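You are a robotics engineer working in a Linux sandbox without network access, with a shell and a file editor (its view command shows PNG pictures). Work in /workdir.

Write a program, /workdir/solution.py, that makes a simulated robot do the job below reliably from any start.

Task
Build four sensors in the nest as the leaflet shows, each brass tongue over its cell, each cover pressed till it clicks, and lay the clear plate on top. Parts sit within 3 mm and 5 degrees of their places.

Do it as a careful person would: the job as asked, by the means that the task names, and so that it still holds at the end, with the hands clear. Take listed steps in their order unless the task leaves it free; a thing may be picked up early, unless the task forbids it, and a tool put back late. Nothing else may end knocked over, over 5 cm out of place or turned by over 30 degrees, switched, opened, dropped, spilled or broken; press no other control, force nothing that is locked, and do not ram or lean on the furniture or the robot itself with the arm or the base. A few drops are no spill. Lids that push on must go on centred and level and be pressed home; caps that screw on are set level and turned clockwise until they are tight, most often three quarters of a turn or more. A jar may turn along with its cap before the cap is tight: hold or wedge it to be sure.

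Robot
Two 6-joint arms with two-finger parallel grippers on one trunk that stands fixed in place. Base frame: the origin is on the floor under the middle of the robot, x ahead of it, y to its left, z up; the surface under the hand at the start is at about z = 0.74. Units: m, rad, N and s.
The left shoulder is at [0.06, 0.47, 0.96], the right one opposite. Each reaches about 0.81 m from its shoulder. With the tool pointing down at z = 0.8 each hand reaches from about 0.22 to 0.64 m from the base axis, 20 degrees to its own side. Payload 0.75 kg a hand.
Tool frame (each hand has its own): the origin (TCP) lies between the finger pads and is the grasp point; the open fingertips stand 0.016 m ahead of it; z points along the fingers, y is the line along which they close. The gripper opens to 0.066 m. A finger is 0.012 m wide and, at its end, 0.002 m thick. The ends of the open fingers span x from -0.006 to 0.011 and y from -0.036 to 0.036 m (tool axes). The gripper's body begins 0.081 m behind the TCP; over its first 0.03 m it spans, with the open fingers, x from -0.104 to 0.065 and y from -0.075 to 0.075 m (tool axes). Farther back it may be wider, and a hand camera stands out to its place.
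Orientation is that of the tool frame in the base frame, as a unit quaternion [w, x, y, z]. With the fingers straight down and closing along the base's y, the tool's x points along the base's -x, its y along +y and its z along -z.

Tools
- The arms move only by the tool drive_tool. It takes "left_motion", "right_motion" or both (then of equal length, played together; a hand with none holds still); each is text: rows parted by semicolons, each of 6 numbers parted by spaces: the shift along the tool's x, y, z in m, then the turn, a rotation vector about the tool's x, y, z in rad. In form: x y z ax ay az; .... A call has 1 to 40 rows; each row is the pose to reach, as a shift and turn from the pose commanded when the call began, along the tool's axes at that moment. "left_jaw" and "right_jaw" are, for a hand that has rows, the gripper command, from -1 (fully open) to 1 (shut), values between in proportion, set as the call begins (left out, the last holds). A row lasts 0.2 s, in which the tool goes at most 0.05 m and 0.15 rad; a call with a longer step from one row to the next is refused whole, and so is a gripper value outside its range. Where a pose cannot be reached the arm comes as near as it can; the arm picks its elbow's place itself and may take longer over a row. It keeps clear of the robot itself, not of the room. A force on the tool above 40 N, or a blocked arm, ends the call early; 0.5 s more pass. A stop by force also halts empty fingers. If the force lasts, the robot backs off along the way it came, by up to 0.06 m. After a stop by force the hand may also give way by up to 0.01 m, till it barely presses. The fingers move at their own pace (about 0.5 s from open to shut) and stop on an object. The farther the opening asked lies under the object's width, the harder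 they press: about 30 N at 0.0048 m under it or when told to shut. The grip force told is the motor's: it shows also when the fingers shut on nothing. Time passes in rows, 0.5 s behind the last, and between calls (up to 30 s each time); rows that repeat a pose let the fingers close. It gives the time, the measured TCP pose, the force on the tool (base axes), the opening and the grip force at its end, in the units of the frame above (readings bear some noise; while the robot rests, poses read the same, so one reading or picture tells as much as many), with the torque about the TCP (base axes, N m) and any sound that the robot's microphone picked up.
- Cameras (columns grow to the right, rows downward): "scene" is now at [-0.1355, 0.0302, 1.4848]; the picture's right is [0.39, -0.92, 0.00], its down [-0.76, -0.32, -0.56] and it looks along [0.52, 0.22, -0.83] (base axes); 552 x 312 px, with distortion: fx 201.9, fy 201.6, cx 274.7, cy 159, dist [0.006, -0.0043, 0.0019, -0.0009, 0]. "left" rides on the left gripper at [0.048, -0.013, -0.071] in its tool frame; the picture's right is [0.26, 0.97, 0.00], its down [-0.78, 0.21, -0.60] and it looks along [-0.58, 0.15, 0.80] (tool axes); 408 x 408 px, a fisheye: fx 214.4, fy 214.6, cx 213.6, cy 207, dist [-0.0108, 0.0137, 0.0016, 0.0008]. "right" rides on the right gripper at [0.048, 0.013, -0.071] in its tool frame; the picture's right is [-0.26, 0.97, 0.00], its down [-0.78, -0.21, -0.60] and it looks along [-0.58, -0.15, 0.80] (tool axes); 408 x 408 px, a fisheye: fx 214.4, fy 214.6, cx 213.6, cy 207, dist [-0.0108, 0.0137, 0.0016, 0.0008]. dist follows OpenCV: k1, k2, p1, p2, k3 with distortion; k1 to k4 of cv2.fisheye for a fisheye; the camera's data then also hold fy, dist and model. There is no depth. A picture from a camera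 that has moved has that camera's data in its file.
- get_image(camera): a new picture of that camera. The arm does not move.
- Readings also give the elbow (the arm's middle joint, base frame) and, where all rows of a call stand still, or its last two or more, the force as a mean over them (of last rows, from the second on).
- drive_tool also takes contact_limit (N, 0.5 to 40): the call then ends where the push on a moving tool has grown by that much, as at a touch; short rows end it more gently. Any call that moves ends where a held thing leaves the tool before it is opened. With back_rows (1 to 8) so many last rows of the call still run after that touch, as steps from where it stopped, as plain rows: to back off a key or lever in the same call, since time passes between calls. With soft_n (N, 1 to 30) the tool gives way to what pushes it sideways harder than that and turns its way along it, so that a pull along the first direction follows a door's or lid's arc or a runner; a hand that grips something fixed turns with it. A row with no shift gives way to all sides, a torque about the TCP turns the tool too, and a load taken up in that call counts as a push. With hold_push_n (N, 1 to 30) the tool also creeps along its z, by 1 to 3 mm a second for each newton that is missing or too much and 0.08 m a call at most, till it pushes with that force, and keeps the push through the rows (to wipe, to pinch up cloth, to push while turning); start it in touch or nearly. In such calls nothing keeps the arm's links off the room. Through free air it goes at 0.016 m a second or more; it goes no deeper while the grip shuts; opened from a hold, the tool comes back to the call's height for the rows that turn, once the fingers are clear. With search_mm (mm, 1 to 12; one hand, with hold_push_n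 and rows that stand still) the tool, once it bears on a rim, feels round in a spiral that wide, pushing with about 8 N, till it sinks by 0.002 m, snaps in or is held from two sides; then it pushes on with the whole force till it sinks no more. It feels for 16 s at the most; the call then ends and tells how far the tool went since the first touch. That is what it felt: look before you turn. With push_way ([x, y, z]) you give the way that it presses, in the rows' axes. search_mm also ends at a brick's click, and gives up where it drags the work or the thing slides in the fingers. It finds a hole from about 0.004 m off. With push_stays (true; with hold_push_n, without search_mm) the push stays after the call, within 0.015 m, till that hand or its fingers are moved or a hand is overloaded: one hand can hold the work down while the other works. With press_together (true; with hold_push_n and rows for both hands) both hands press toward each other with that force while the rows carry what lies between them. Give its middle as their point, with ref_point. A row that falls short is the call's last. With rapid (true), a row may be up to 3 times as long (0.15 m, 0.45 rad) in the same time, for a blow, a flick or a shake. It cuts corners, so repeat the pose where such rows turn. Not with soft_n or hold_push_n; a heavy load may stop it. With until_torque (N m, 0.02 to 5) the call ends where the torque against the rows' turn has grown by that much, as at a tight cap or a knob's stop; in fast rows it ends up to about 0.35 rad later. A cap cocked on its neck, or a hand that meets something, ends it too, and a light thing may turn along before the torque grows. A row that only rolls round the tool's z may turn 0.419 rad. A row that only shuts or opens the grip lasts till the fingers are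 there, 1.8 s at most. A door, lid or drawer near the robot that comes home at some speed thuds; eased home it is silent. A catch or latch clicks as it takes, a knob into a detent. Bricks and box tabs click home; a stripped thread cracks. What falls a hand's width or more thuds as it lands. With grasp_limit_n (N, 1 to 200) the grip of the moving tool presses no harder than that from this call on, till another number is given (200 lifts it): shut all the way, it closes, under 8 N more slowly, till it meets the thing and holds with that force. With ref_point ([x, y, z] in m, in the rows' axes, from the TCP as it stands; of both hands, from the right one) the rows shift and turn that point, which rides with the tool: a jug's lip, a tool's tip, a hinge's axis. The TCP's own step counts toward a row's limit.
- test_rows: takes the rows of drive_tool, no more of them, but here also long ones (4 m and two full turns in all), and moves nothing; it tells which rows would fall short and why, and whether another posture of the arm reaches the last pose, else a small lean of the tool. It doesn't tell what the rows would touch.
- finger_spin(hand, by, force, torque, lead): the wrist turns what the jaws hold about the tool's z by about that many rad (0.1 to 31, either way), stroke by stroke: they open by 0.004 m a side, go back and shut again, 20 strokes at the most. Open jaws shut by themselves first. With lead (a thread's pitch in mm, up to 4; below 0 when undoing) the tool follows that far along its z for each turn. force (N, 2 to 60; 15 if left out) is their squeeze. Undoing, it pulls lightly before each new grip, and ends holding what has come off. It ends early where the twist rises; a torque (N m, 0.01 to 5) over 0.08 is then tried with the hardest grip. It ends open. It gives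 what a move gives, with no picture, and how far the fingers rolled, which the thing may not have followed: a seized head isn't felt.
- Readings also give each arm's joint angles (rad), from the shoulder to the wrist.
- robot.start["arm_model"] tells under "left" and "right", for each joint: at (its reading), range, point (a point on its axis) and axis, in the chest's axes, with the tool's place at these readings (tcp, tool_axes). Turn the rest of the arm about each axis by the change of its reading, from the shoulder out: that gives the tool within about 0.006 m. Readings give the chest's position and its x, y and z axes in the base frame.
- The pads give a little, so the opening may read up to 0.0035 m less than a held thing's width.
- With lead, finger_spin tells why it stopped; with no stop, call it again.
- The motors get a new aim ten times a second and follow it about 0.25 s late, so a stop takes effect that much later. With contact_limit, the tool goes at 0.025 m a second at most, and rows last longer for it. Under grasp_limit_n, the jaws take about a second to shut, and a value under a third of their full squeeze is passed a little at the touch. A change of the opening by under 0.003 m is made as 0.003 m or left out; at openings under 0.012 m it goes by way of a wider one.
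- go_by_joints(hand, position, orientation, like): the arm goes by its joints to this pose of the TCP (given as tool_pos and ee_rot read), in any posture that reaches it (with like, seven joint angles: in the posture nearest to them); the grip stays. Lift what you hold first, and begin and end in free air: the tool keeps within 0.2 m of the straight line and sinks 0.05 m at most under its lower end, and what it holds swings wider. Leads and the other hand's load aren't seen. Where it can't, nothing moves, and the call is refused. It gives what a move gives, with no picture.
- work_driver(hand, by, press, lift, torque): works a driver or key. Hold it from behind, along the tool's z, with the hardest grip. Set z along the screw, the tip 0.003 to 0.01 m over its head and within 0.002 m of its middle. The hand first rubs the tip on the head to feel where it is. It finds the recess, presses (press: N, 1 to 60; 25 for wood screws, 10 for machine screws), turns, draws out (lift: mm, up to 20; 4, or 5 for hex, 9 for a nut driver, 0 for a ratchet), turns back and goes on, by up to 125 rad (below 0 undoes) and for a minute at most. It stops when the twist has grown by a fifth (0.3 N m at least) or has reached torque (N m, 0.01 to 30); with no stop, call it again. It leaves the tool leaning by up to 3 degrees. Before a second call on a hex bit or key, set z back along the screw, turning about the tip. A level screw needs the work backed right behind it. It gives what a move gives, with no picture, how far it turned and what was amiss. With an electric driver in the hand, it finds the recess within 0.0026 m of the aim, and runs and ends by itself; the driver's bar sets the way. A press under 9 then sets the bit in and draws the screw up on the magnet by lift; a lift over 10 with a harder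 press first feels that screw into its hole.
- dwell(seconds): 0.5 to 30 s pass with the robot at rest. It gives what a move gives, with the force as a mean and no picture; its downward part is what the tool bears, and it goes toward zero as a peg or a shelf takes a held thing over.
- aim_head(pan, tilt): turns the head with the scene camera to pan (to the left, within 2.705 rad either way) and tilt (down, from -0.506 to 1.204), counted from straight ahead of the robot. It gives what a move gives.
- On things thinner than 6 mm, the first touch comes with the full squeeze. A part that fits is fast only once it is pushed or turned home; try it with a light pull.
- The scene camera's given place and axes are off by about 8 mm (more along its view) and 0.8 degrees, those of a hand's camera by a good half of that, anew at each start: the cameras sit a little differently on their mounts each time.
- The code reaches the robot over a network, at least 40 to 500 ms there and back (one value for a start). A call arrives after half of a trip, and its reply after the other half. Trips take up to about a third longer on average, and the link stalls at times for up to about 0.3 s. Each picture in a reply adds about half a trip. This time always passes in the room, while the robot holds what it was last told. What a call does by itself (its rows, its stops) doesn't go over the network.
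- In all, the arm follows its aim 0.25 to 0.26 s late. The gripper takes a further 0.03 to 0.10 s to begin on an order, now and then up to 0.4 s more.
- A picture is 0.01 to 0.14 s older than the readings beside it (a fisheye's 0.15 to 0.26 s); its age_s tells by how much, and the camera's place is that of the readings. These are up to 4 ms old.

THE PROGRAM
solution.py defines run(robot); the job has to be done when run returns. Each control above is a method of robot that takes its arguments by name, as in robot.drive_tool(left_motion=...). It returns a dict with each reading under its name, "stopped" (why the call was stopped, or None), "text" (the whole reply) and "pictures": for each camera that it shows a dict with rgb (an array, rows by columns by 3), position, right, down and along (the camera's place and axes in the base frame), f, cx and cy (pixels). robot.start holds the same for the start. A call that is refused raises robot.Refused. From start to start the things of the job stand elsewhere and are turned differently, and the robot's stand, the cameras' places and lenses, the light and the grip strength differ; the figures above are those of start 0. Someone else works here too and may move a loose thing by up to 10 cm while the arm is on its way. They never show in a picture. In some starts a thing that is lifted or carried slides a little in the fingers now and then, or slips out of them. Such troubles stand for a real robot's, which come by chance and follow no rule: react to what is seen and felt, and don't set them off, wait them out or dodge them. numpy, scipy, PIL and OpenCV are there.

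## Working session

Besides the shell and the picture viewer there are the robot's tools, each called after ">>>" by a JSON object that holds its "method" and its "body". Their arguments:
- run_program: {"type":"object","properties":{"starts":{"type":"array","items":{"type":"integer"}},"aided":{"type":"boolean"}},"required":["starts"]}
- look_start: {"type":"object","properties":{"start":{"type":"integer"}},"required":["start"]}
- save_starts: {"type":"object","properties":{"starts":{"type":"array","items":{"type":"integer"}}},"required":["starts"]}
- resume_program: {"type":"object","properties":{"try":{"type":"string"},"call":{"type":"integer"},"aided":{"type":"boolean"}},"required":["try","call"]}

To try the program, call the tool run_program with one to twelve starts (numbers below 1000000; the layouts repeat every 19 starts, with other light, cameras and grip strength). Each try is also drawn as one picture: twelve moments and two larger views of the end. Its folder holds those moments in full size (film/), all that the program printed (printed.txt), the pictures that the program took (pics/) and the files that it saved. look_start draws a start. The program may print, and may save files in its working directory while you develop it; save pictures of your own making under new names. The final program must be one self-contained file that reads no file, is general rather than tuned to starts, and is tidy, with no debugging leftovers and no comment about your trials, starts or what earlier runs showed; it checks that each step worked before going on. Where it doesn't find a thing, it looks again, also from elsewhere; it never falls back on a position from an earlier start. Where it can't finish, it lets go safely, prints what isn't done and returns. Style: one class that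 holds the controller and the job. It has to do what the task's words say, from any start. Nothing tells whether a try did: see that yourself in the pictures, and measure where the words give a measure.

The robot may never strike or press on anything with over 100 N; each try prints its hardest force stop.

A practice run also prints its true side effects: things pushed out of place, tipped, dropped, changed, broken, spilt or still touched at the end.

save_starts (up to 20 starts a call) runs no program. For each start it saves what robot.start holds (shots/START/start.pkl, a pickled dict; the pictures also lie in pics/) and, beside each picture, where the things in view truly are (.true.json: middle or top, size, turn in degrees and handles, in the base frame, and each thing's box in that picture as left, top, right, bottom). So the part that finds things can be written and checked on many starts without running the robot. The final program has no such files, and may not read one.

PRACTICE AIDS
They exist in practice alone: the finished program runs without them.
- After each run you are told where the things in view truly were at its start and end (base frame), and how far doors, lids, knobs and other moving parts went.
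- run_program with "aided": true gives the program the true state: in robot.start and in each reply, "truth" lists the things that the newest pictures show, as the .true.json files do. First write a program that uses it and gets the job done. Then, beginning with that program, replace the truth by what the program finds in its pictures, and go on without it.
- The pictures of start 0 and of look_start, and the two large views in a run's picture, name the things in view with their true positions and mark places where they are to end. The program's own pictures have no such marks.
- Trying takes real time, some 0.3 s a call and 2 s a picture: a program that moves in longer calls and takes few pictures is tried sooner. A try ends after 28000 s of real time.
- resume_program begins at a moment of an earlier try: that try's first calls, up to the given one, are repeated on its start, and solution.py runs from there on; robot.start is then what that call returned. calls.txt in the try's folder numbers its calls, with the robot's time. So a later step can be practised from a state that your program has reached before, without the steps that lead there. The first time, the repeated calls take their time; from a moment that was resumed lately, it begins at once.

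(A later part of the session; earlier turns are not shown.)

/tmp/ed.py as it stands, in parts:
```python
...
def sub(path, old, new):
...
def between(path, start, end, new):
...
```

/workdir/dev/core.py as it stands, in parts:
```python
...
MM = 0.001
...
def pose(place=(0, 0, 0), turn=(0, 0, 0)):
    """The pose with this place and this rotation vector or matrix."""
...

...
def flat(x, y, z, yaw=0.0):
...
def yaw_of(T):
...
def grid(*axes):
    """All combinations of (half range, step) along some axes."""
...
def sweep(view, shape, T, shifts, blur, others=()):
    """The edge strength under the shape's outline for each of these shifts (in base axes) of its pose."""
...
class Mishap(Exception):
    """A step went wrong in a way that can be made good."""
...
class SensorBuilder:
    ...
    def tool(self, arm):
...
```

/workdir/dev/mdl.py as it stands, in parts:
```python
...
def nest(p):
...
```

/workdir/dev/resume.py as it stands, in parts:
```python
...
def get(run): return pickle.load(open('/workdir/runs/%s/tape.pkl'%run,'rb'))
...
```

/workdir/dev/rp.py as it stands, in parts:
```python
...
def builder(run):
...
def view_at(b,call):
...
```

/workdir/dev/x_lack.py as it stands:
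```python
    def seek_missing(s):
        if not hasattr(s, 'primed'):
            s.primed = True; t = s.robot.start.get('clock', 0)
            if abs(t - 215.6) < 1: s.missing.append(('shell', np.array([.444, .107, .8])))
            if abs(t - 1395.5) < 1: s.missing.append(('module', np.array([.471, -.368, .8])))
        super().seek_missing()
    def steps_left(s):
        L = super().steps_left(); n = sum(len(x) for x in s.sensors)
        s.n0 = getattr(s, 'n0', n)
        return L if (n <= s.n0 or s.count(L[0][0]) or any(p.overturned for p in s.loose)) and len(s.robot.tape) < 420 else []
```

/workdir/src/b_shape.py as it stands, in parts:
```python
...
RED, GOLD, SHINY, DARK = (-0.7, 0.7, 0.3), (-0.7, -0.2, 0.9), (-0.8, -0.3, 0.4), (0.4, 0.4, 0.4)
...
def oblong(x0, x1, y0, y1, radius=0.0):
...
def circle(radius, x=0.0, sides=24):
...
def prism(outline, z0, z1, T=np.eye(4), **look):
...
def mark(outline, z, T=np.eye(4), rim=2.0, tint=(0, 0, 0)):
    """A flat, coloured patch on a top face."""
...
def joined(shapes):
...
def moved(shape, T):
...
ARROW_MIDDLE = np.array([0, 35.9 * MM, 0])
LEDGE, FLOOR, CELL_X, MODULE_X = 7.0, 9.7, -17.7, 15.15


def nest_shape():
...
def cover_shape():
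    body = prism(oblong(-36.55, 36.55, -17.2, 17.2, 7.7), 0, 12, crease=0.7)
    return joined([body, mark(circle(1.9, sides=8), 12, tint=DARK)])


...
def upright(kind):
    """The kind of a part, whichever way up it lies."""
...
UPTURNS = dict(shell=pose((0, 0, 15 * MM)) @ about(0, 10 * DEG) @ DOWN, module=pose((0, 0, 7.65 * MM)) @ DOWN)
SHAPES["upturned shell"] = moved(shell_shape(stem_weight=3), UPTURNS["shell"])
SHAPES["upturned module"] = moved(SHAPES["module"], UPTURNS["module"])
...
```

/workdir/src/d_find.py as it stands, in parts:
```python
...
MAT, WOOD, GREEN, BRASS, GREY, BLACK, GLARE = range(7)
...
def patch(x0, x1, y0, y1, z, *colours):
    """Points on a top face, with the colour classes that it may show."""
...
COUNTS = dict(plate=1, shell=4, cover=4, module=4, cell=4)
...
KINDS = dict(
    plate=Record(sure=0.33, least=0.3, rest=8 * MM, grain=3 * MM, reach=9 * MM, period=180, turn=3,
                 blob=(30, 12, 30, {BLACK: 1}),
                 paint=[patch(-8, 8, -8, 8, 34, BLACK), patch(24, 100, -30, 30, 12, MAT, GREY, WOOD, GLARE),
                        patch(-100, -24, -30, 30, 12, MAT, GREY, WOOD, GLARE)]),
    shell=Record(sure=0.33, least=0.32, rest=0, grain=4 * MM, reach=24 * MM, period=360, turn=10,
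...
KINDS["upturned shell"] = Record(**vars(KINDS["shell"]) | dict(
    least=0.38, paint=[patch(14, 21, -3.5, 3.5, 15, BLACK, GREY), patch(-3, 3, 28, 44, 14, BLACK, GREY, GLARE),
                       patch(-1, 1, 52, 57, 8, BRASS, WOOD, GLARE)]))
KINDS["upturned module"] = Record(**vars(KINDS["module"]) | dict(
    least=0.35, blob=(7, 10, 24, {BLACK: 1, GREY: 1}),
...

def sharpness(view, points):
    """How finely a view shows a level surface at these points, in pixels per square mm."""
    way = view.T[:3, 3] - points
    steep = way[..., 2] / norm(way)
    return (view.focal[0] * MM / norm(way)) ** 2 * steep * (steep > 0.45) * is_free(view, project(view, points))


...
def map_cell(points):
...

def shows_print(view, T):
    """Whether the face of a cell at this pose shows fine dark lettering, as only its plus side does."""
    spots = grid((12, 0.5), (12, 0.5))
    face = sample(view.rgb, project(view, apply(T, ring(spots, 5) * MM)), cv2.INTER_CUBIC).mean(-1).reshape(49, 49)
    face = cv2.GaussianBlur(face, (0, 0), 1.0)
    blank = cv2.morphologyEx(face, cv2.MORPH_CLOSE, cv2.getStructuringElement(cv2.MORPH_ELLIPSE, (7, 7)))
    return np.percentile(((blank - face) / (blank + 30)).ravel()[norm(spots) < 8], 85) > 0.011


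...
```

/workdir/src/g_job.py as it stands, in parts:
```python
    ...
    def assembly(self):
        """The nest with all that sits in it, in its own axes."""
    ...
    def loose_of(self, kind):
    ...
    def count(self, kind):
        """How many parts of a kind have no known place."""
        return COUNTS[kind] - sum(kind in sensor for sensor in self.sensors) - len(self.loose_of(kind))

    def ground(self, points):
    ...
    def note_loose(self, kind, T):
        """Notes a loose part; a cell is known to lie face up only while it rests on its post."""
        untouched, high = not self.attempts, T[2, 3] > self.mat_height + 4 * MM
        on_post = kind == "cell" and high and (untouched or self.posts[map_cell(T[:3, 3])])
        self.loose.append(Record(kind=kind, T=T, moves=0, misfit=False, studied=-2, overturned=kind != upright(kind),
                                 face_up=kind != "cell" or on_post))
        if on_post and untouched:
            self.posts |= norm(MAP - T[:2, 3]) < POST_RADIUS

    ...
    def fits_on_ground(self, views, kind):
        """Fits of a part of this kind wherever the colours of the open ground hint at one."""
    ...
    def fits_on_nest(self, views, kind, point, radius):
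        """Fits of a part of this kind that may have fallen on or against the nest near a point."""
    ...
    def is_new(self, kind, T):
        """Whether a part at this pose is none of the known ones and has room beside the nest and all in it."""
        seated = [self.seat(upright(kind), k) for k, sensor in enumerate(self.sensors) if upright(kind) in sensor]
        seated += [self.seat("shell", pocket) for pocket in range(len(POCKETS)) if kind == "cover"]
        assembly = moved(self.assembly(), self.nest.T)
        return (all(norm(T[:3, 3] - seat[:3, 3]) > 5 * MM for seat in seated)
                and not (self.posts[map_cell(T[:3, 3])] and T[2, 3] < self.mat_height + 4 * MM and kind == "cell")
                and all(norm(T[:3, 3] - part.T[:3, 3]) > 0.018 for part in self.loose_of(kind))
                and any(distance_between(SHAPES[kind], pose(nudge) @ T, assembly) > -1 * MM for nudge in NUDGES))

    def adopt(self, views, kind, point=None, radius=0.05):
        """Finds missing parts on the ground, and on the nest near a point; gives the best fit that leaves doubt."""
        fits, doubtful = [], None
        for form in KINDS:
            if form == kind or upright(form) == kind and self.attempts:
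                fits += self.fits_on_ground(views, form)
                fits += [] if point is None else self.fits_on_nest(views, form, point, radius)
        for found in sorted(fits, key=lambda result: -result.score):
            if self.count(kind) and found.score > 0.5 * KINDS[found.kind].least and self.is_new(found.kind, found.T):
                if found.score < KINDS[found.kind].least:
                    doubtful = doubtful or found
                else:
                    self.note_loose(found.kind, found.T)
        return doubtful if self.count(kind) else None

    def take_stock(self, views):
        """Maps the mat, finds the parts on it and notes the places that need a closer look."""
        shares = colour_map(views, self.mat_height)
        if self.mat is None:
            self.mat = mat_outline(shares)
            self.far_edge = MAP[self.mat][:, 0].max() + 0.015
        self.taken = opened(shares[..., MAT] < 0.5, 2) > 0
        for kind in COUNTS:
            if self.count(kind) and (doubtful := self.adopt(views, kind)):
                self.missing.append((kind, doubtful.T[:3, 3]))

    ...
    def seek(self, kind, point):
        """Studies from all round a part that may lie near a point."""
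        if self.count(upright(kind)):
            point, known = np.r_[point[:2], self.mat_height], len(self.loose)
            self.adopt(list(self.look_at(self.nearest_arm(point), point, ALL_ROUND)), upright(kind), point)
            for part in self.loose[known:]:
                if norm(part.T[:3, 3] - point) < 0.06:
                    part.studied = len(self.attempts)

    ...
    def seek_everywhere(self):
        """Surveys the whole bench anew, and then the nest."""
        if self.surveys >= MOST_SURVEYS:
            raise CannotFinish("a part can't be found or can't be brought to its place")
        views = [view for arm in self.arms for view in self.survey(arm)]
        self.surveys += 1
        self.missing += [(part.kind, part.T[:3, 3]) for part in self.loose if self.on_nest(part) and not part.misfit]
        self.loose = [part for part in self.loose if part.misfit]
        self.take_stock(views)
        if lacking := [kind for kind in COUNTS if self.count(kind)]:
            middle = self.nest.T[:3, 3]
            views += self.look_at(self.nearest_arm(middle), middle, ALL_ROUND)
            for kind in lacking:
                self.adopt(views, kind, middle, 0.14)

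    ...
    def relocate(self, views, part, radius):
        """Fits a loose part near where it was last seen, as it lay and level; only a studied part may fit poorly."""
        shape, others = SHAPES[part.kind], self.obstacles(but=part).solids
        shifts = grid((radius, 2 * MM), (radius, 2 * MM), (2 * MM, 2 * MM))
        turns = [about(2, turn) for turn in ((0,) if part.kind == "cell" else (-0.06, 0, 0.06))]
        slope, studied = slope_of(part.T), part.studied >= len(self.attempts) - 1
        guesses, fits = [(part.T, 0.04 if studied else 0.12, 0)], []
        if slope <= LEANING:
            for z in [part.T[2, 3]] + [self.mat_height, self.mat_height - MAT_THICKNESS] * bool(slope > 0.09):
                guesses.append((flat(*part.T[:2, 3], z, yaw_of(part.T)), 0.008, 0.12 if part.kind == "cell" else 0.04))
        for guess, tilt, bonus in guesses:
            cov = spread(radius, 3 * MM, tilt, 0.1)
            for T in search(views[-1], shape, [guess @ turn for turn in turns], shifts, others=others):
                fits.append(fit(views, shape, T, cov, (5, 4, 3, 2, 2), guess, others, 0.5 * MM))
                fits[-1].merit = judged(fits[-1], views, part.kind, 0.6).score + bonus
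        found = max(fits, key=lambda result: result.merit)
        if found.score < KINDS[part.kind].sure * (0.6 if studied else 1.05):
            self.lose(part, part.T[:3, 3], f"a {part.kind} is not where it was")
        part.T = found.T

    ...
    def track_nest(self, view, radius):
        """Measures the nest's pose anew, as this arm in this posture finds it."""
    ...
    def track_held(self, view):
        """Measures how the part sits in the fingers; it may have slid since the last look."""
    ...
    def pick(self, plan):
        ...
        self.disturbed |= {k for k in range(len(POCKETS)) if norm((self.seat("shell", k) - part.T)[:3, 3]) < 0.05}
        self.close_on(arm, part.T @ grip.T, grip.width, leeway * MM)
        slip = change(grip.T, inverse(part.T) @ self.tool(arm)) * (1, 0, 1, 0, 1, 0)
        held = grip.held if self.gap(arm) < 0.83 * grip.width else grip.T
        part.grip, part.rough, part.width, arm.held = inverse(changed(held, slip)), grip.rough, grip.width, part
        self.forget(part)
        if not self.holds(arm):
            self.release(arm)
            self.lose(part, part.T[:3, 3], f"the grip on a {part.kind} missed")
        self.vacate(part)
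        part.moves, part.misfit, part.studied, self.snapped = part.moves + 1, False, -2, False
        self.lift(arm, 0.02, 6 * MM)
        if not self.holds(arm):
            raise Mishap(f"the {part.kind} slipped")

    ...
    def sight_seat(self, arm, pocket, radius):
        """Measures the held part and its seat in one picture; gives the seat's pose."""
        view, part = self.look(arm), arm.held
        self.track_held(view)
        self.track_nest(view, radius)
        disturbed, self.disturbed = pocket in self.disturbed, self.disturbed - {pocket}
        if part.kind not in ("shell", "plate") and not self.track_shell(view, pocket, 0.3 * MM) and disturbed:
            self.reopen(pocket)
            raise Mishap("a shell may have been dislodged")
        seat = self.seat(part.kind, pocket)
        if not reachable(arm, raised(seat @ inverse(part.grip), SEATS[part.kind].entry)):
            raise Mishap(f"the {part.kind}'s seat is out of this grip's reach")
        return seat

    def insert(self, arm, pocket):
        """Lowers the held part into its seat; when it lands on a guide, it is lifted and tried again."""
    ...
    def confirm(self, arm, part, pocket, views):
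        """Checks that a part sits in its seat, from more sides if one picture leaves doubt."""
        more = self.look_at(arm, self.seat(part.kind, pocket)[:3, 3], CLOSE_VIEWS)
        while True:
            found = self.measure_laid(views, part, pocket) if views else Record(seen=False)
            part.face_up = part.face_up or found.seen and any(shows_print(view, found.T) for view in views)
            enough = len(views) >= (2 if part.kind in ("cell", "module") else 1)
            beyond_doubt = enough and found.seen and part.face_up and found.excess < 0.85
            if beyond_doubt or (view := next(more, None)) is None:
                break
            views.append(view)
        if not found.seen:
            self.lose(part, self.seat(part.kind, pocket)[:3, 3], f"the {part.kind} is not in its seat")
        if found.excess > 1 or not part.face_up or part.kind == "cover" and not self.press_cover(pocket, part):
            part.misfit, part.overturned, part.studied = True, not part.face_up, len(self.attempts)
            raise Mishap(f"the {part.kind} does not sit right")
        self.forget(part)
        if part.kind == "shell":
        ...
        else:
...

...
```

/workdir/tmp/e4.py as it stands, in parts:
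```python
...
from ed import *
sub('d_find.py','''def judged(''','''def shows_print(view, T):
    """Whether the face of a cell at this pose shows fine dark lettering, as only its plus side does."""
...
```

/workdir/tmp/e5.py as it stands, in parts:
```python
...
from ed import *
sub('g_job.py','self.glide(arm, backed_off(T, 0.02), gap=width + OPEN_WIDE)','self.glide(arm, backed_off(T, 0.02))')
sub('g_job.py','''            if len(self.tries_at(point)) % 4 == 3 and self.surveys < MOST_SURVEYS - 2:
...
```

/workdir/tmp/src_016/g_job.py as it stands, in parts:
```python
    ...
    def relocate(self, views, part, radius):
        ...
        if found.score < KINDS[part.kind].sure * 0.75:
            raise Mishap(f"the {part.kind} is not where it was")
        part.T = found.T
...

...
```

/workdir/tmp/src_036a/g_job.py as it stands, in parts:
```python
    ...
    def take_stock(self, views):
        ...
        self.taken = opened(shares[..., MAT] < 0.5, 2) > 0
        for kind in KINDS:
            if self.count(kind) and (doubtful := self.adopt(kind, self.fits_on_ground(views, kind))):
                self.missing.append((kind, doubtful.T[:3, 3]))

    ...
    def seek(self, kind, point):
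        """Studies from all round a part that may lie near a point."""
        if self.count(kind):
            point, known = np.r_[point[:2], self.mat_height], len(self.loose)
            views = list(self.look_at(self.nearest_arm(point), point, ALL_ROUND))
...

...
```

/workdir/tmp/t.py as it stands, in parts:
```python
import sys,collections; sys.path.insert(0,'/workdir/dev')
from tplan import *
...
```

```bash
cd /workdir; cat > tmp/e.py <<'EOF'
import sys; sys.path.insert(0,'/workdir/dev')
from ed import *
sub('b_shape.py','stem_weight=3','stem_weight=2')
between('d_find.py','''    least=0.38, paint=[patch(14, 21''','''KINDS["upturned module"]''','''    least=0.4, paint=[patch(-25, 25, -5, 5, 15, BLACK, GREY)]
    + [patch(-3, 3, y - 5, y + 5, 14, BLACK, GREY, GLARE) for y in (27, 41)]))
''')
sub('g_job.py','''        assembly = moved(self.assembly(), self.nest.T)
        return (all(''','''        assembly = moved(self.assembly(), self.nest.T)
        rivals = self.loose_of(kind) if kind == upright(kind) else self.loose
        return (all(''')
sub('g_job.py','''0.018 for part in self.loose_of(kind))''','''0.018 for part in rivals)''')
between('g_job.py','    def adopt(self, views, kind, point=None','    def take_stock','''    def adopt(self, views, kinds, point=None, radius=0.05):
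        """Finds missing parts on the ground, and on the nest near a point; gives the best fit that leaves doubt."""
        fits, doubtful = [], None
        for kind in kinds:
            if self.count(kind) and (kind == upright(kind) or self.attempts):
                fits += self.fits_on_ground(views, kind)
                fits += [] if point is None else self.fits_on_nest(views, kind, point, radius)
        for found in sorted(fits, key=lambda result: -result.score):
            kind = found.kind
            if self.count(kind) and found.score > 0.5 * KINDS[kind].least and self.is_new(kind, found.T):
                if found.score < KINDS[kind].least:
                    doubtful = doubtful or found
                else:
                    self.note_loose(kind, found.T)
        return doubtful

''')
sub('g_job.py','''        for kind in COUNTS:
            if self.count(kind) and (doubtful := self.adopt(views, kind)):
''','''        for kind in KINDS:
            if doubtful := self.adopt(views, [kind]):
''')
sub('g_job.py','''        return COUNTS[kind] - sum(kind in sensor for sensor in self.sensors) - len(self.loose_of(kind))
''','''        seated = sum(upright(kind) in sensor for sensor in self.sensors)
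        return COUNTS[upright(kind)] - seated - len(self.loose_of(kind))
''')
sub('g_job.py','''        if self.count(upright(kind)):
''','''        if self.count(kind):
''')
sub('g_job.py','''ALL_ROUND)), upright(kind), point)''','''ALL_ROUND)), both_ways_up(kind), point)''')
sub('g_job.py','''self.adopt(views, kind, middle, 0.14)''','''self.adopt(views, both_ways_up(kind), middle, 0.14)''')
sub('d_find.py','''def sharpness(view, points):''','''def both_ways_up(kind):
    return [other for other in KINDS if upright(other) == upright(kind)]


def sharpness(view, points):''')
EOF
python3 tmp/e.py; python3 dev/build.py dev/hooks.py; python3 dev/lint.py; python3 tmp/t.py
cat > tmp/t2.py <<'EOF'
import sys,os; sys.path.insert(0,'/workdir/dev')
from rp import *
VENT=mark(circle(1.9,sides=12),12,tint=DARK)
def vent(v,T):
    v=Record(**{**vars(v),'free':v.between,'blurred':{}})
    return sweep(v,VENT,T,grid((3*MM,.5*MM),(3*MM,.5*MM),(0,1)),0.5).max()
for r in sorted(glob.glob('/workdir/runs/03[45]*')):
    run=os.path.basename(r); b=builder(run); out=[]; last=-99
    for n in b.notes:
        if n['kind']=='fit' and n['what']=='cover' and n['how']=='held':
            if n['view']>last+25: out.append(vent(view_at(b,n['view']),n['T']))
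            last=n['view']
    print(run,np.round(out,2))
b=builder('039_start102')
for n in b.notes:
    if n['kind']=='fit' and n['what']=='upturned shell' and n['how']=='held': print(n['view'],vent(view_at(b,n['view']),n['T']@pose((0,0,.003))))
for n in b.notes:
    if n['kind']=='fit' and n['what']=='upturned shell' and n['how']=='relocate': print(n['view'],'%.2f'%vent(view_at(b,n['view']),flat(*n['T'][:2,3],b.mat_height,yaw_of(n['T']))),end=' | ')
EOF
python3 tmp/t2.py
```

```text
2177 lines
unused globals ['run']
unknown self. set() unused methods set() unused attrs set()
long lines []
cover ['0.24', '0.27', '0.22', '0.22', '0.77', '0.77'] [1. 0. 0.]
up cover ['0.33', '0.33', '0.27', '0.27', '0.63', '0.61'] [1.   0.   0.84]
up shell ['0.50', '0.50', '0.17', '0.18', '0.50', '0.53'] [1. 1. 1.]
survey up shell ['0.51', '0.51', '0.18', '0.19', '0.44', '0.54'] [0.29 0.39 0.43]
survey cover ['0.24', '0.30', '0.20', '0.22', '0.72', '0.72'] [0.4  0.03 0.  ]
survey cover ['0.27', '0.28', '0.21', '0.23', '0.72', '0.72'] [0.63 0.43 0.39]
shell ['0.31', '0.20', '0.54', '0.54', '0.45', '0.43'] [0.43 0.49 0.36]
shell ['0.28', '0.41', '0.31', '0.53', '0.33', '0.41'] [0.78 1.   0.96]
5
['0.49', '0.52']
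['0.18', '0.20']
['0.55', '0.59']
034_start76 [0.6  0.75 0.74 0.56]
034_start78 [0.74 0.68 0.67 0.68]
034_start79 [0.73 0.7  0.75 0.68]
034_start81 [0.72 0.83 0.76 0.76]
034_start82 [0.77 0.76 0.68 0.68]
034_start84 [0.54 0.67 0.76 0.63]
034_start86 [0.72 0.62 0.74 0.61]
034_start89 [0.67 0.71 0.69 0.68]
034_start91 [0.66 0.71 0.74 0.31]
034_start94 [0.74 0.58 0.65 0.71]
035_start102 []
035_start104 [0.76 0.71 0.43 0.47]
035_start106 []
035_start107 [0.8  0.8  0.82 0.03]
035_start109 [0.66 0.64 0.63 0.7 ]
035_start111 [0.39 0.74 0.75 0.8 ]
035_start112 [0.8  0.72 0.76 0.82]
035_start96 [0.86 0.65 0.85 0.79]
035_start98 [0.76]
035_start99 [0.64 0.75 0.72 0.74]
181 0.5432706278531961
264 0.6099244124282398
156 0.71 | 170 0.71 | 172 0.73 | 197 0.78 | 199 0.79 | 224 0.04 | 226 0.04 | 251 0.84 | 253 0.69 | 282 0.75 | 284 0.73 | 311 0.05 | 313 0.08 | 338 0.77 | 340 0.76 | 365 0.05 | 367 0.08 | 393 0.63 | 395 0.63 | 420 0.06 | 422 0.06 | 
```

```bash
cd /workdir; cat > tmp/e.py <<'EOF'
import sys; sys.path.insert(0,'/workdir/dev')
from ed import *
sub('b_shape.py','''    body = prism(oblong(-36.55, 36.55, -17.2, 17.2, 7.7), 0, 12, crease=0.7)
    return joined([body, mark(circle(1.9, sides=8), 12, tint=DARK)])
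''','''    return joined([prism(oblong(-36.55, 36.55, -17.2, 17.2, 7.7), 0, 12, crease=0.7), VENT])
''')
sub('b_shape.py','''LEDGE, FLOOR, CELL_X, MODULE_X = 7.0, 9.7, -17.7, 15.15
''','''LEDGE, FLOOR, CELL_X, MODULE_X = 7.0, 9.7, -17.7, 15.15
VENT = mark(circle(1.9, sides=10), 12, tint=DARK)
''')
sub('d_find.py','''def shows_print(view, T):
    """Whether the face of a cell at this pose shows fine dark lettering, as only its plus side does."""
''','''def shows_top(view, kind, T):
    """Whether a cover at this pose shows the vent in its top, or a cell the fine lettering of its plus side."""
    if kind == "cover":
        return sweep(view, VENT, T, grid((3 * MM, 0.5 * MM), (3 * MM, 0.5 * MM), (0, 1)), 0.5).max() > 0.2
''')
sub('g_job.py','any(shows_print(view, found.T) for view in views)','any(shows_top(view, part.kind, found.T) for view in views)')
between('g_job.py','''        """Notes a loose part; a cell is known''','''        if on_post and untouched:''','''        """Notes a loose part; a cover is known to lie face up only at first, a cell only while on its post."""
        untouched, high = not self.attempts, T[2, 3] > self.mat_height + 4 * MM
        on_post = kind == "cell" and high and (untouched or self.posts[map_cell(T[:3, 3])])
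        self.loose.append(Record(kind=kind, T=T, moves=0, misfit=False, studied=-2, overturned=kind != upright(kind),
                                 face_up=dict(cell=on_post, cover=untouched).get(kind, True)))
''')
sub('g_job.py','''        self.track_held(view)
        self.track_nest(view, radius)
''','''        self.track_held(view)
        if part.kind == "cover" and not part.face_up:
            part.face_up = shows_top(view, "cover", self.tool(arm) @ part.grip)
            if not part.face_up:
                part.overturned = True
                raise Mishap("the cover is upside down")
        self.track_nest(view, radius)
''')
sub('g_job.py','f"a {part.kind} is not where it was"','f"the {part.kind} is not where it was"')
sub('g_job.py','f"the grip on a {part.kind} missed"','f"the grip on the {part.kind} missed"')
EOF
python3 tmp/e.py; python3 dev/build.py dev/hooks.py; python3 dev/lint.py; python3 dev/resume.py 035_start102:75 035_start98:464 026_start60:722;  python3 dev/build.py dev/hooks.py dev/x_resume.py dev/x_lack.py
```

```text
2184 lines
unused globals ['run']
unknown self. set() unused methods set() unused attrs set()
long lines []
035_start102:75 get_image None
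035_start98:464 get_image None
026_start60:722 get_image None
2202 lines
```

>>> {"method": "resume_program", "body": {"try": "035_start102", "call": 74, "aided": true}}

```text
start 102: the program ran to its end; ended at 658 s after 164 calls; force stops 0; side effects: none; picture: runs/040_start102/film.png
truly, at the start (base frame, m): sensor nest middle [0.445, 0.029, 0.779], turned 14.0 degrees; sensor shell middle [0.364, 0.247, 0.763], turned -95.0 degrees; button cell middle [0.44, -0.132, 0.761], turned -91.0 degrees; radio module middle [0.291, -0.162, 0.749], turned -88.0 degrees; sensor shell middle [0.344, 0.349, 0.763], turned 99.0 degrees; button cell middle [0.439, -0.19, 0.761], turned -91.0 degrees; radio module middle [0.317, -0.226, 0.755], turned 112.0 degrees; sensor shell middle [0.467, 0.313, 0.763], turned -66.0 degrees; button cell middle [0.439, -0.248, 0.761], turned -91.0 degrees; radio module middle [0.39, -0.336, 0.755], turned 93.0 degrees; sensor shell middle [0.474, 0.454, 0.76], turned 63.0 degrees; button cell middle [0.438, -0.306, 0.761], turned -91.0 degrees; radio module middle [0.298, -0.292, 0.755], turned -49.0 degrees; weight plate middle [0.579, 0.312, 0.776], turned -91.0 degrees; snap cover middle [0.51, -0.13, 0.757], turned 24.0 degrees; snap cover middle [0.514, -0.273, 0.757], turned -91.0 degrees
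truly, at the end (base frame, m): sensor nest middle [0.445, 0.029, 0.779], turned 14.0 degrees; sensor shell middle [0.387, 0.07, 0.777], turned 14.0 degrees; button cell middle [0.44, -0.132, 0.761], turned -91.0 degrees; radio module middle [0.291, -0.162, 0.749], turned -90.0 degrees; sensor shell middle [0.479, 0.092, 0.777], turned 14.0 degrees; button cell middle [0.439, -0.19, 0.761], turned -91.0 degrees; radio module middle [0.317, -0.226, 0.755], turned 112.0 degrees; sensor shell middle [0.46, 0.237, 0.763], turned -131.0 degrees; button cell middle [0.439, -0.248, 0.761], turned -91.0 degrees; radio module middle [0.39, -0.336, 0.755], turned 93.0 degrees; sensor shell middle [0.413, -0.034, 0.777], turned -166.0 degrees; button cell middle [0.438, -0.306, 0.761], turned -91.0 degrees; radio module middle [0.298, -0.292, 0.755], turned -49.0 degrees; weight plate middle [0.579, 0.312, 0.776], turned -91.0 degrees; snap cover middle [0.51, -0.13, 0.757], turned 24.0 degrees; snap cover middle [0.514, -0.273, 0.757], turned -91.0 degrees
Four sensors are built and the plate lies on top.
real 383 s cpu 264
```

>>> {"method": "resume_program", "body": {"try": "026_start60", "call": 721, "aided": true}}

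```text
start 60: the program ran to its end; ended at 2651 s after 411 calls; force stops 0; side effects: none; picture: runs/041_start60/film.png
truly, at the start (base frame, m): sensor nest middle [0.465, 0.04, 0.779], turned -90.0 degrees; sensor shell middle [0.331, 0.251, 0.763], turned -94.0 degrees; button cell middle [0.44, -0.135, 0.761], turned -90.0 degrees; radio module middle [0.542, -0.107, 0.755], turned 7.0 degrees; sensor shell middle [0.333, 0.35, 0.763], turned -171.0 degrees; button cell middle [0.44, -0.193, 0.761], turned -90.0 degrees; radio module middle [0.298, 0.097, 0.755], turned 138.0 degrees; sensor shell middle [0.465, 0.246, 0.763], turned -88.0 degrees; button cell middle [0.44, -0.251, 0.761], turned -90.0 degrees; radio module middle [0.342, -0.358, 0.755], turned -9.0 degrees; sensor shell middle [0.465, 0.357, 0.763], turned -85.0 degrees; button cell middle [0.44, -0.309, 0.761], turned -90.0 degrees; radio module middle [0.469, -0.368, 0.75], turned 23.0 degrees; weight plate middle [0.575, 0.31, 0.776], turned -90.0 degrees; snap cover middle [0.313, -0.031, 0.757], turned 176.0 degrees; snap cover middle [0.515, -0.275, 0.757], turned -90.0 degrees
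truly, at the end (base frame, m): sensor nest middle [0.465, 0.04, 0.779], turned -90.0 degrees; sensor shell middle [0.413, -0.007, 0.777], turned 90.0 degrees; button cell middle [0.433, 0.069, 0.777], turned 87.0 degrees; radio module middle [0.433, 0.0, 0.779], turned 90.0 degrees; sensor shell middle [0.412, 0.086, 0.777], turned 90.0 degrees; button cell middle [0.434, -0.025, 0.777], turned 45.0 degrees; sensor shell middle [0.518, -0.007, 0.777], turned -90.0 degrees; radio module middle [0.498, -0.014, 0.779], turned -90.0 degrees; sensor shell middle [0.518, 0.087, 0.777], turned -90.0 degrees; button cell middle [0.497, 0.011, 0.777], turned 123.0 degrees; radio module middle [0.432, 0.094, 0.779], turned 90.0 degrees; weight plate middle [0.575, 0.31, 0.776], turned -90.0 degrees; snap cover middle [0.498, 0.087, 0.779], turned 90.0 degrees; snap cover middle [0.515, -0.275, 0.757], turned -90.0 degrees; snap cover middle [0.61, -0.129, 0.757], turned 108.0 degrees; snap cover middle [0.585, -0.275, 0.757], turned -90.0 degrees
Setback: the upturned module is not where it was.
Setback: the upturned module is not where it was.
Setback: the upturned module is not where it was.
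Setback: the upturned module is not where it was.
Setback: the upturned module is not where it was.
Four sensors are built and the plate lies on top.
real 833 s cpu 447
```

>>> {"method": "resume_program", "body": {"try": "035_start98", "call": 463, "aided": true}}

```text
start 98: the program ran to its end; ended at 1089 s after 69 calls; force stops 0; side effects: none; picture: runs/042_start98/film.png
truly, at the start (base frame, m): sensor nest middle [0.465, 0.04, 0.779], turned -90.0 degrees; sensor shell middle [0.331, 0.251, 0.763], turned -94.0 degrees; button cell middle [0.44, -0.135, 0.761], turned -90.0 degrees; sensor shell middle [0.333, 0.35, 0.763], turned -171.0 degrees; button cell middle [0.44, -0.193, 0.761], turned -90.0 degrees; radio module middle [0.298, 0.097, 0.755], turned 138.0 degrees; sensor shell middle [0.465, 0.246, 0.763], turned -88.0 degrees; button cell middle [0.44, -0.251, 0.761], turned -90.0 degrees; radio module middle [0.342, -0.358, 0.755], turned -9.0 degrees; sensor shell middle [0.465, 0.357, 0.763], turned -85.0 degrees; button cell middle [0.44, -0.309, 0.761], turned -90.0 degrees; radio module middle [0.469, -0.368, 0.75], turned 23.0 degrees; weight plate middle [0.575, 0.31, 0.776], turned -90.0 degrees; snap cover middle [0.313, -0.031, 0.757], turned 176.0 degrees; snap cover middle [0.515, -0.275, 0.757], turned -90.0 degrees; snap cover middle [0.61, -0.129, 0.757], turned 108.0 degrees
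truly, at the end (base frame, m): sensor nest middle [0.465, 0.04, 0.779], turned -90.0 degrees; sensor shell middle [0.411, -0.006, 0.777], turned 90.0 degrees; button cell middle [0.432, -0.024, 0.777], turned 64.0 degrees; sensor shell middle [0.412, 0.087, 0.777], turned 90.0 degrees; button cell middle [0.433, 0.069, 0.777], turned 177.0 degrees; radio module middle [0.298, 0.1, 0.755], turned 149.0 degrees; sensor shell middle [0.518, -0.006, 0.777], turned -90.0 degrees; radio module middle [0.497, -0.013, 0.779], turned -90.0 degrees; sensor shell middle [0.518, 0.087, 0.777], turned -90.0 degrees; button cell middle [0.497, 0.011, 0.777], turned 130.0 degrees; radio module middle [0.433, 0.094, 0.779], turned 90.0 degrees; weight plate middle [0.575, 0.31, 0.776], turned -90.0 degrees; snap cover middle [0.498, 0.088, 0.779], turned 90.0 degrees; snap cover middle [0.515, -0.275, 0.757], turned -90.0 degrees; snap cover middle [0.61, -0.129, 0.757], turned 108.0 degrees; snap cover middle [0.585, -0.275, 0.757], turned -90.0 degrees
Four sensors are built and the plate lies on top.
real 85 s cpu 26
```

```bash
cd /workdir && ls && wc -l src/*.py
```

```text
dev
pics
runs
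shots
solution.py
src
start0
tmp
   148 src/a_geom.py
   183 src/b_shape.py
   208 src/c_vis.py
   229 src/d_find.py
   229 src/e_plan.py
   318 src/f_ctl.py
   769 src/g_job.py
  2084 total
```

```bash
cd /workdir && grep -E "FOUND|PLAN|DOWN\?|LAID|MISHAP|SEEK|RESURVEY|TURNOVER|TURNED|CRASH|relocate" runs/041_start60/log.txt | cut -c1-260 | head -80
```

```text
   0 SEEK module [ 471.0 -368.0  800.0]
   8 FOUND upturned module [ 473.8 -380.4  733.6] yaw -173 slope 0
   8 PLAN upturned_module None right relay rough  lean -9 cost 14.4 [ 473.8 -380.4  733.6] slope 0
  11 relocate upturned module 0.50 [0.6 0.1 2.5 0.1 1.4 6.4]
  13 relocate upturned module 0.55 [ -0.0  -0.1   0.8  -1.2  -2.7 -11.9]
  26 PLAN upturned_module None right    lean -39 cost 5.5 [ 360.2 -279.5  748.4] slope 0
  26 SEEK module [ 360.2 -279.5  748.4]
  35 FOUND upturned module [ 359.8 -279.0  746.3] yaw -119 slope 0
  35 PLAN upturned_module None right relay   lean -9 cost 9.9 [ 359.8 -279.0  746.3] slope 0
  38 relocate upturned module 0.47 [-1.4  0.7 -1.3  1.1  5.5 11.4]
  40 relocate upturned module 0.44 [ 0.1 -0.2  1.5 -0.2 -0.7 -0.1]
  55 PLAN upturned_module None right    lean -39 cost 5.5 [ 523.0 -169.5  748.4] slope 0
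  55 SEEK module [ 523.0 -169.5  748.4]
  64 FOUND upturned module [ 522.7 -168.9  743.7] yaw 120 slope 0
  64 PLAN upturned_module None right relay   lean -9 cost 9.9 [ 522.7 -168.9  743.7] slope 0
  67 relocate upturned module 0.39 [ -1.2   1.5   1.5   0.0   0.8 -24.9]
  69 relocate upturned module 0.39 [ 0.3 -0.3  1.4 -0.1  0.3  8.0]
  84 PLAN upturned_module None right    lean -39 cost 5.9 [ 361.4 -278.5  748.4] slope 0
  84 SEEK module [ 361.4 -278.5  748.4]
  93 FOUND upturned module [ 360.9 -279.7  744.0] yaw -80 slope 0
  93 PLAN upturned_module None right relay   lean -9 cost 10.3 [ 360.9 -279.7  744.0] slope 0
  96 relocate upturned module 0.48 [-0.9  0.2  2.0 -0.6  5.9 14.3]
  98 relocate upturned module 0.46 [ 0.0  0.1  1.0 -0.0 -1.2 -4.9]
 111 PLAN upturned_module None right    lean -39 cost 5.8 [ 522.7 -169.2  748.4] slope 0
 111 SEEK module [ 522.7 -169.2  748.4]
 120 FOUND upturned module [ 521.4 -169.4  744.6] yaw 119 slope 0
 120 PLAN upturned_module None right relay   lean -9 cost 10.2 [ 521.4 -169.4  744.6] slope 0
 123 relocate upturned module 0.44 [ 0.6 -0.4 -0.3  1.4  2.2 -9.6]
 125 relocate upturned module 0.41 [ 0.1 -0.0  1.9 -0.3 -0.3  9.1]
 140 PLAN upturned_module None right    lean -39 cost 5.9 [ 360.2 -158.5  748.4] slope 0
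 140 SEEK module [ 360.2 -158.5  748.4]
 149 FOUND upturned module [309.1  75.4 755.5] yaw 90 slope 0
 149 PLAN upturned_module None right    lean -39 cost 7.5 [309.1  75.4 755.5] slope 0
 149 SEEK module [309.1  75.4 755.5]
 158 FOUND upturned module [290.7 285.3 740.2] yaw 75 slope 56
 160 MISHAP the upturned module is not where it was gaps [65.9 65.9]
 160 SEEK upturned module [290.7 285.3 740.2]
 168 RESURVEY
 198 FOUND plate [570.4 306.8 755.1] yaw 90 slope 0
 198 FOUND cover [ 578.4 -278.1  746.4] yaw 89 slope 0
 198 FOUND cover [ 604.7 -132.8  745.4] yaw 107 slope 1
 198 FOUND cover [ 507.3 -278.6  746.4] yaw 89 slope 0
 198 FOUND upturned module [ 359.9 -158.3  747.2] yaw -59 slope 0
 198 PLAN upturned_module None right    lean -39 cost 5.9 [ 359.9 -158.3  747.2] slope 0
 198 SEEK module [ 359.9 -158.3  747.2]
 206 FOUND upturned module [ 629.8 -144.5  759.7] yaw -106 slope 20
 206 PLAN upturned_module None right relay rough narrow-tight lean -39 cost 15.5 [ 629.8 -144.5  759.7] slope 20
 206 SEEK module [ 629.8 -144.5  759.7]
 214 FOUND upturned module [ 423.1 -263.9  736.5] yaw -149 slope 24
 216 MISHAP the upturned module is not where it was gaps [65.9 65.9]
 216 SEEK upturned module [ 423.1 -263.9  736.5]
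 224 FOUND upturned module [ 359.4 -156.2  746.9] yaw -58 slope 0
 224 PLAN upturned_module None right    lean -39 cost 5.9 [ 359.4 -156.2  746.9] slope 0
 224 SEEK module [ 359.4 -156.2  746.9]
 232 FOUND upturned module [ 629.1 -138.2  760.3] yaw -108 slope 21
 232 PLAN upturned_module None right relay rough narrow-tight lean -39 cost 15.7 [ 629.1 -138.2  760.3] slope 21
 232 SEEK module [ 629.1 -138.2  760.3]
 240 FOUND upturned module [ 358.8 -162.3  737.8] yaw 137 slope 20
 242 MISHAP the upturned module is not where it was gaps [65.9 65.9]
 242 SEEK upturned module [ 358.8 -162.3  737.8]
 250 FOUND upturned module [ 635.8 -144.2  763.2] yaw -13 slope 11
 250 PLAN upturned_module None right relay rough  lean -44 cost 17.0 [ 635.8 -144.2  763.2] slope 11
 250 SEEK module [ 635.8 -144.2  763.2]
 258 FOUND upturned module [ 360.0 -164.1  739.1] yaw 152 slope 14
 260 MISHAP the upturned module is not where it was gaps [65.9 65.9]
 260 SEEK upturned module [ 360.0 -164.1  739.1]
 268 FOUND upturned module [ 360.4 -158.3  743.4] yaw -59 slope 0
 268 PLAN upturned_module None right relay   lean -4 cost 10.3 [ 360.4 -158.3  743.4] slope 0
 271 relocate upturned module 0.42 [  1.3  -0.8   2.2  -0.2   3.4 -16.2]
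 273 relocate upturned module 0.43 [-0.0  0.2  1.7  1.5 -0.7 22.9]
 287 PLAN upturned_module None right    lean -39 cost 6.1 [ 360.5 -268.8  748.4] slope 0
 287 SEEK module [ 360.5 -268.8  748.4]
 296 FOUND upturned module [ 360.9 -266.7  745.9] yaw -80 slope 0
 296 PLAN upturned_module None right    lean -39 cost 5.5 [ 360.9 -266.7  745.9] slope 0
 299 relocate upturned module 0.56 [ 1.7  0.8 -1.1 -0.1  7.2 15.6]
 301 relocate upturned module 0.53 [-0.7 -0.1  1.3  0.4  0.5  0.5]
 308 TURNOVER module [ 351.9 -145.9  800.2] tool z [ 47.0 -81.4 -34.2]
 314 SEEK upturned module [ 362.4 -161.0  796.8]
 323 FOUND upturned module [ 633.3 -147.4  760.3] yaw -107 slope 23
 323 TURNED [([433.0, 1.0, 779.0], 0), ([498.0, 80.0, 779.0], 0), ([498.0, -14.0, 779.0], 0), ([361.0, -132.0, 755.0], 0)]
```

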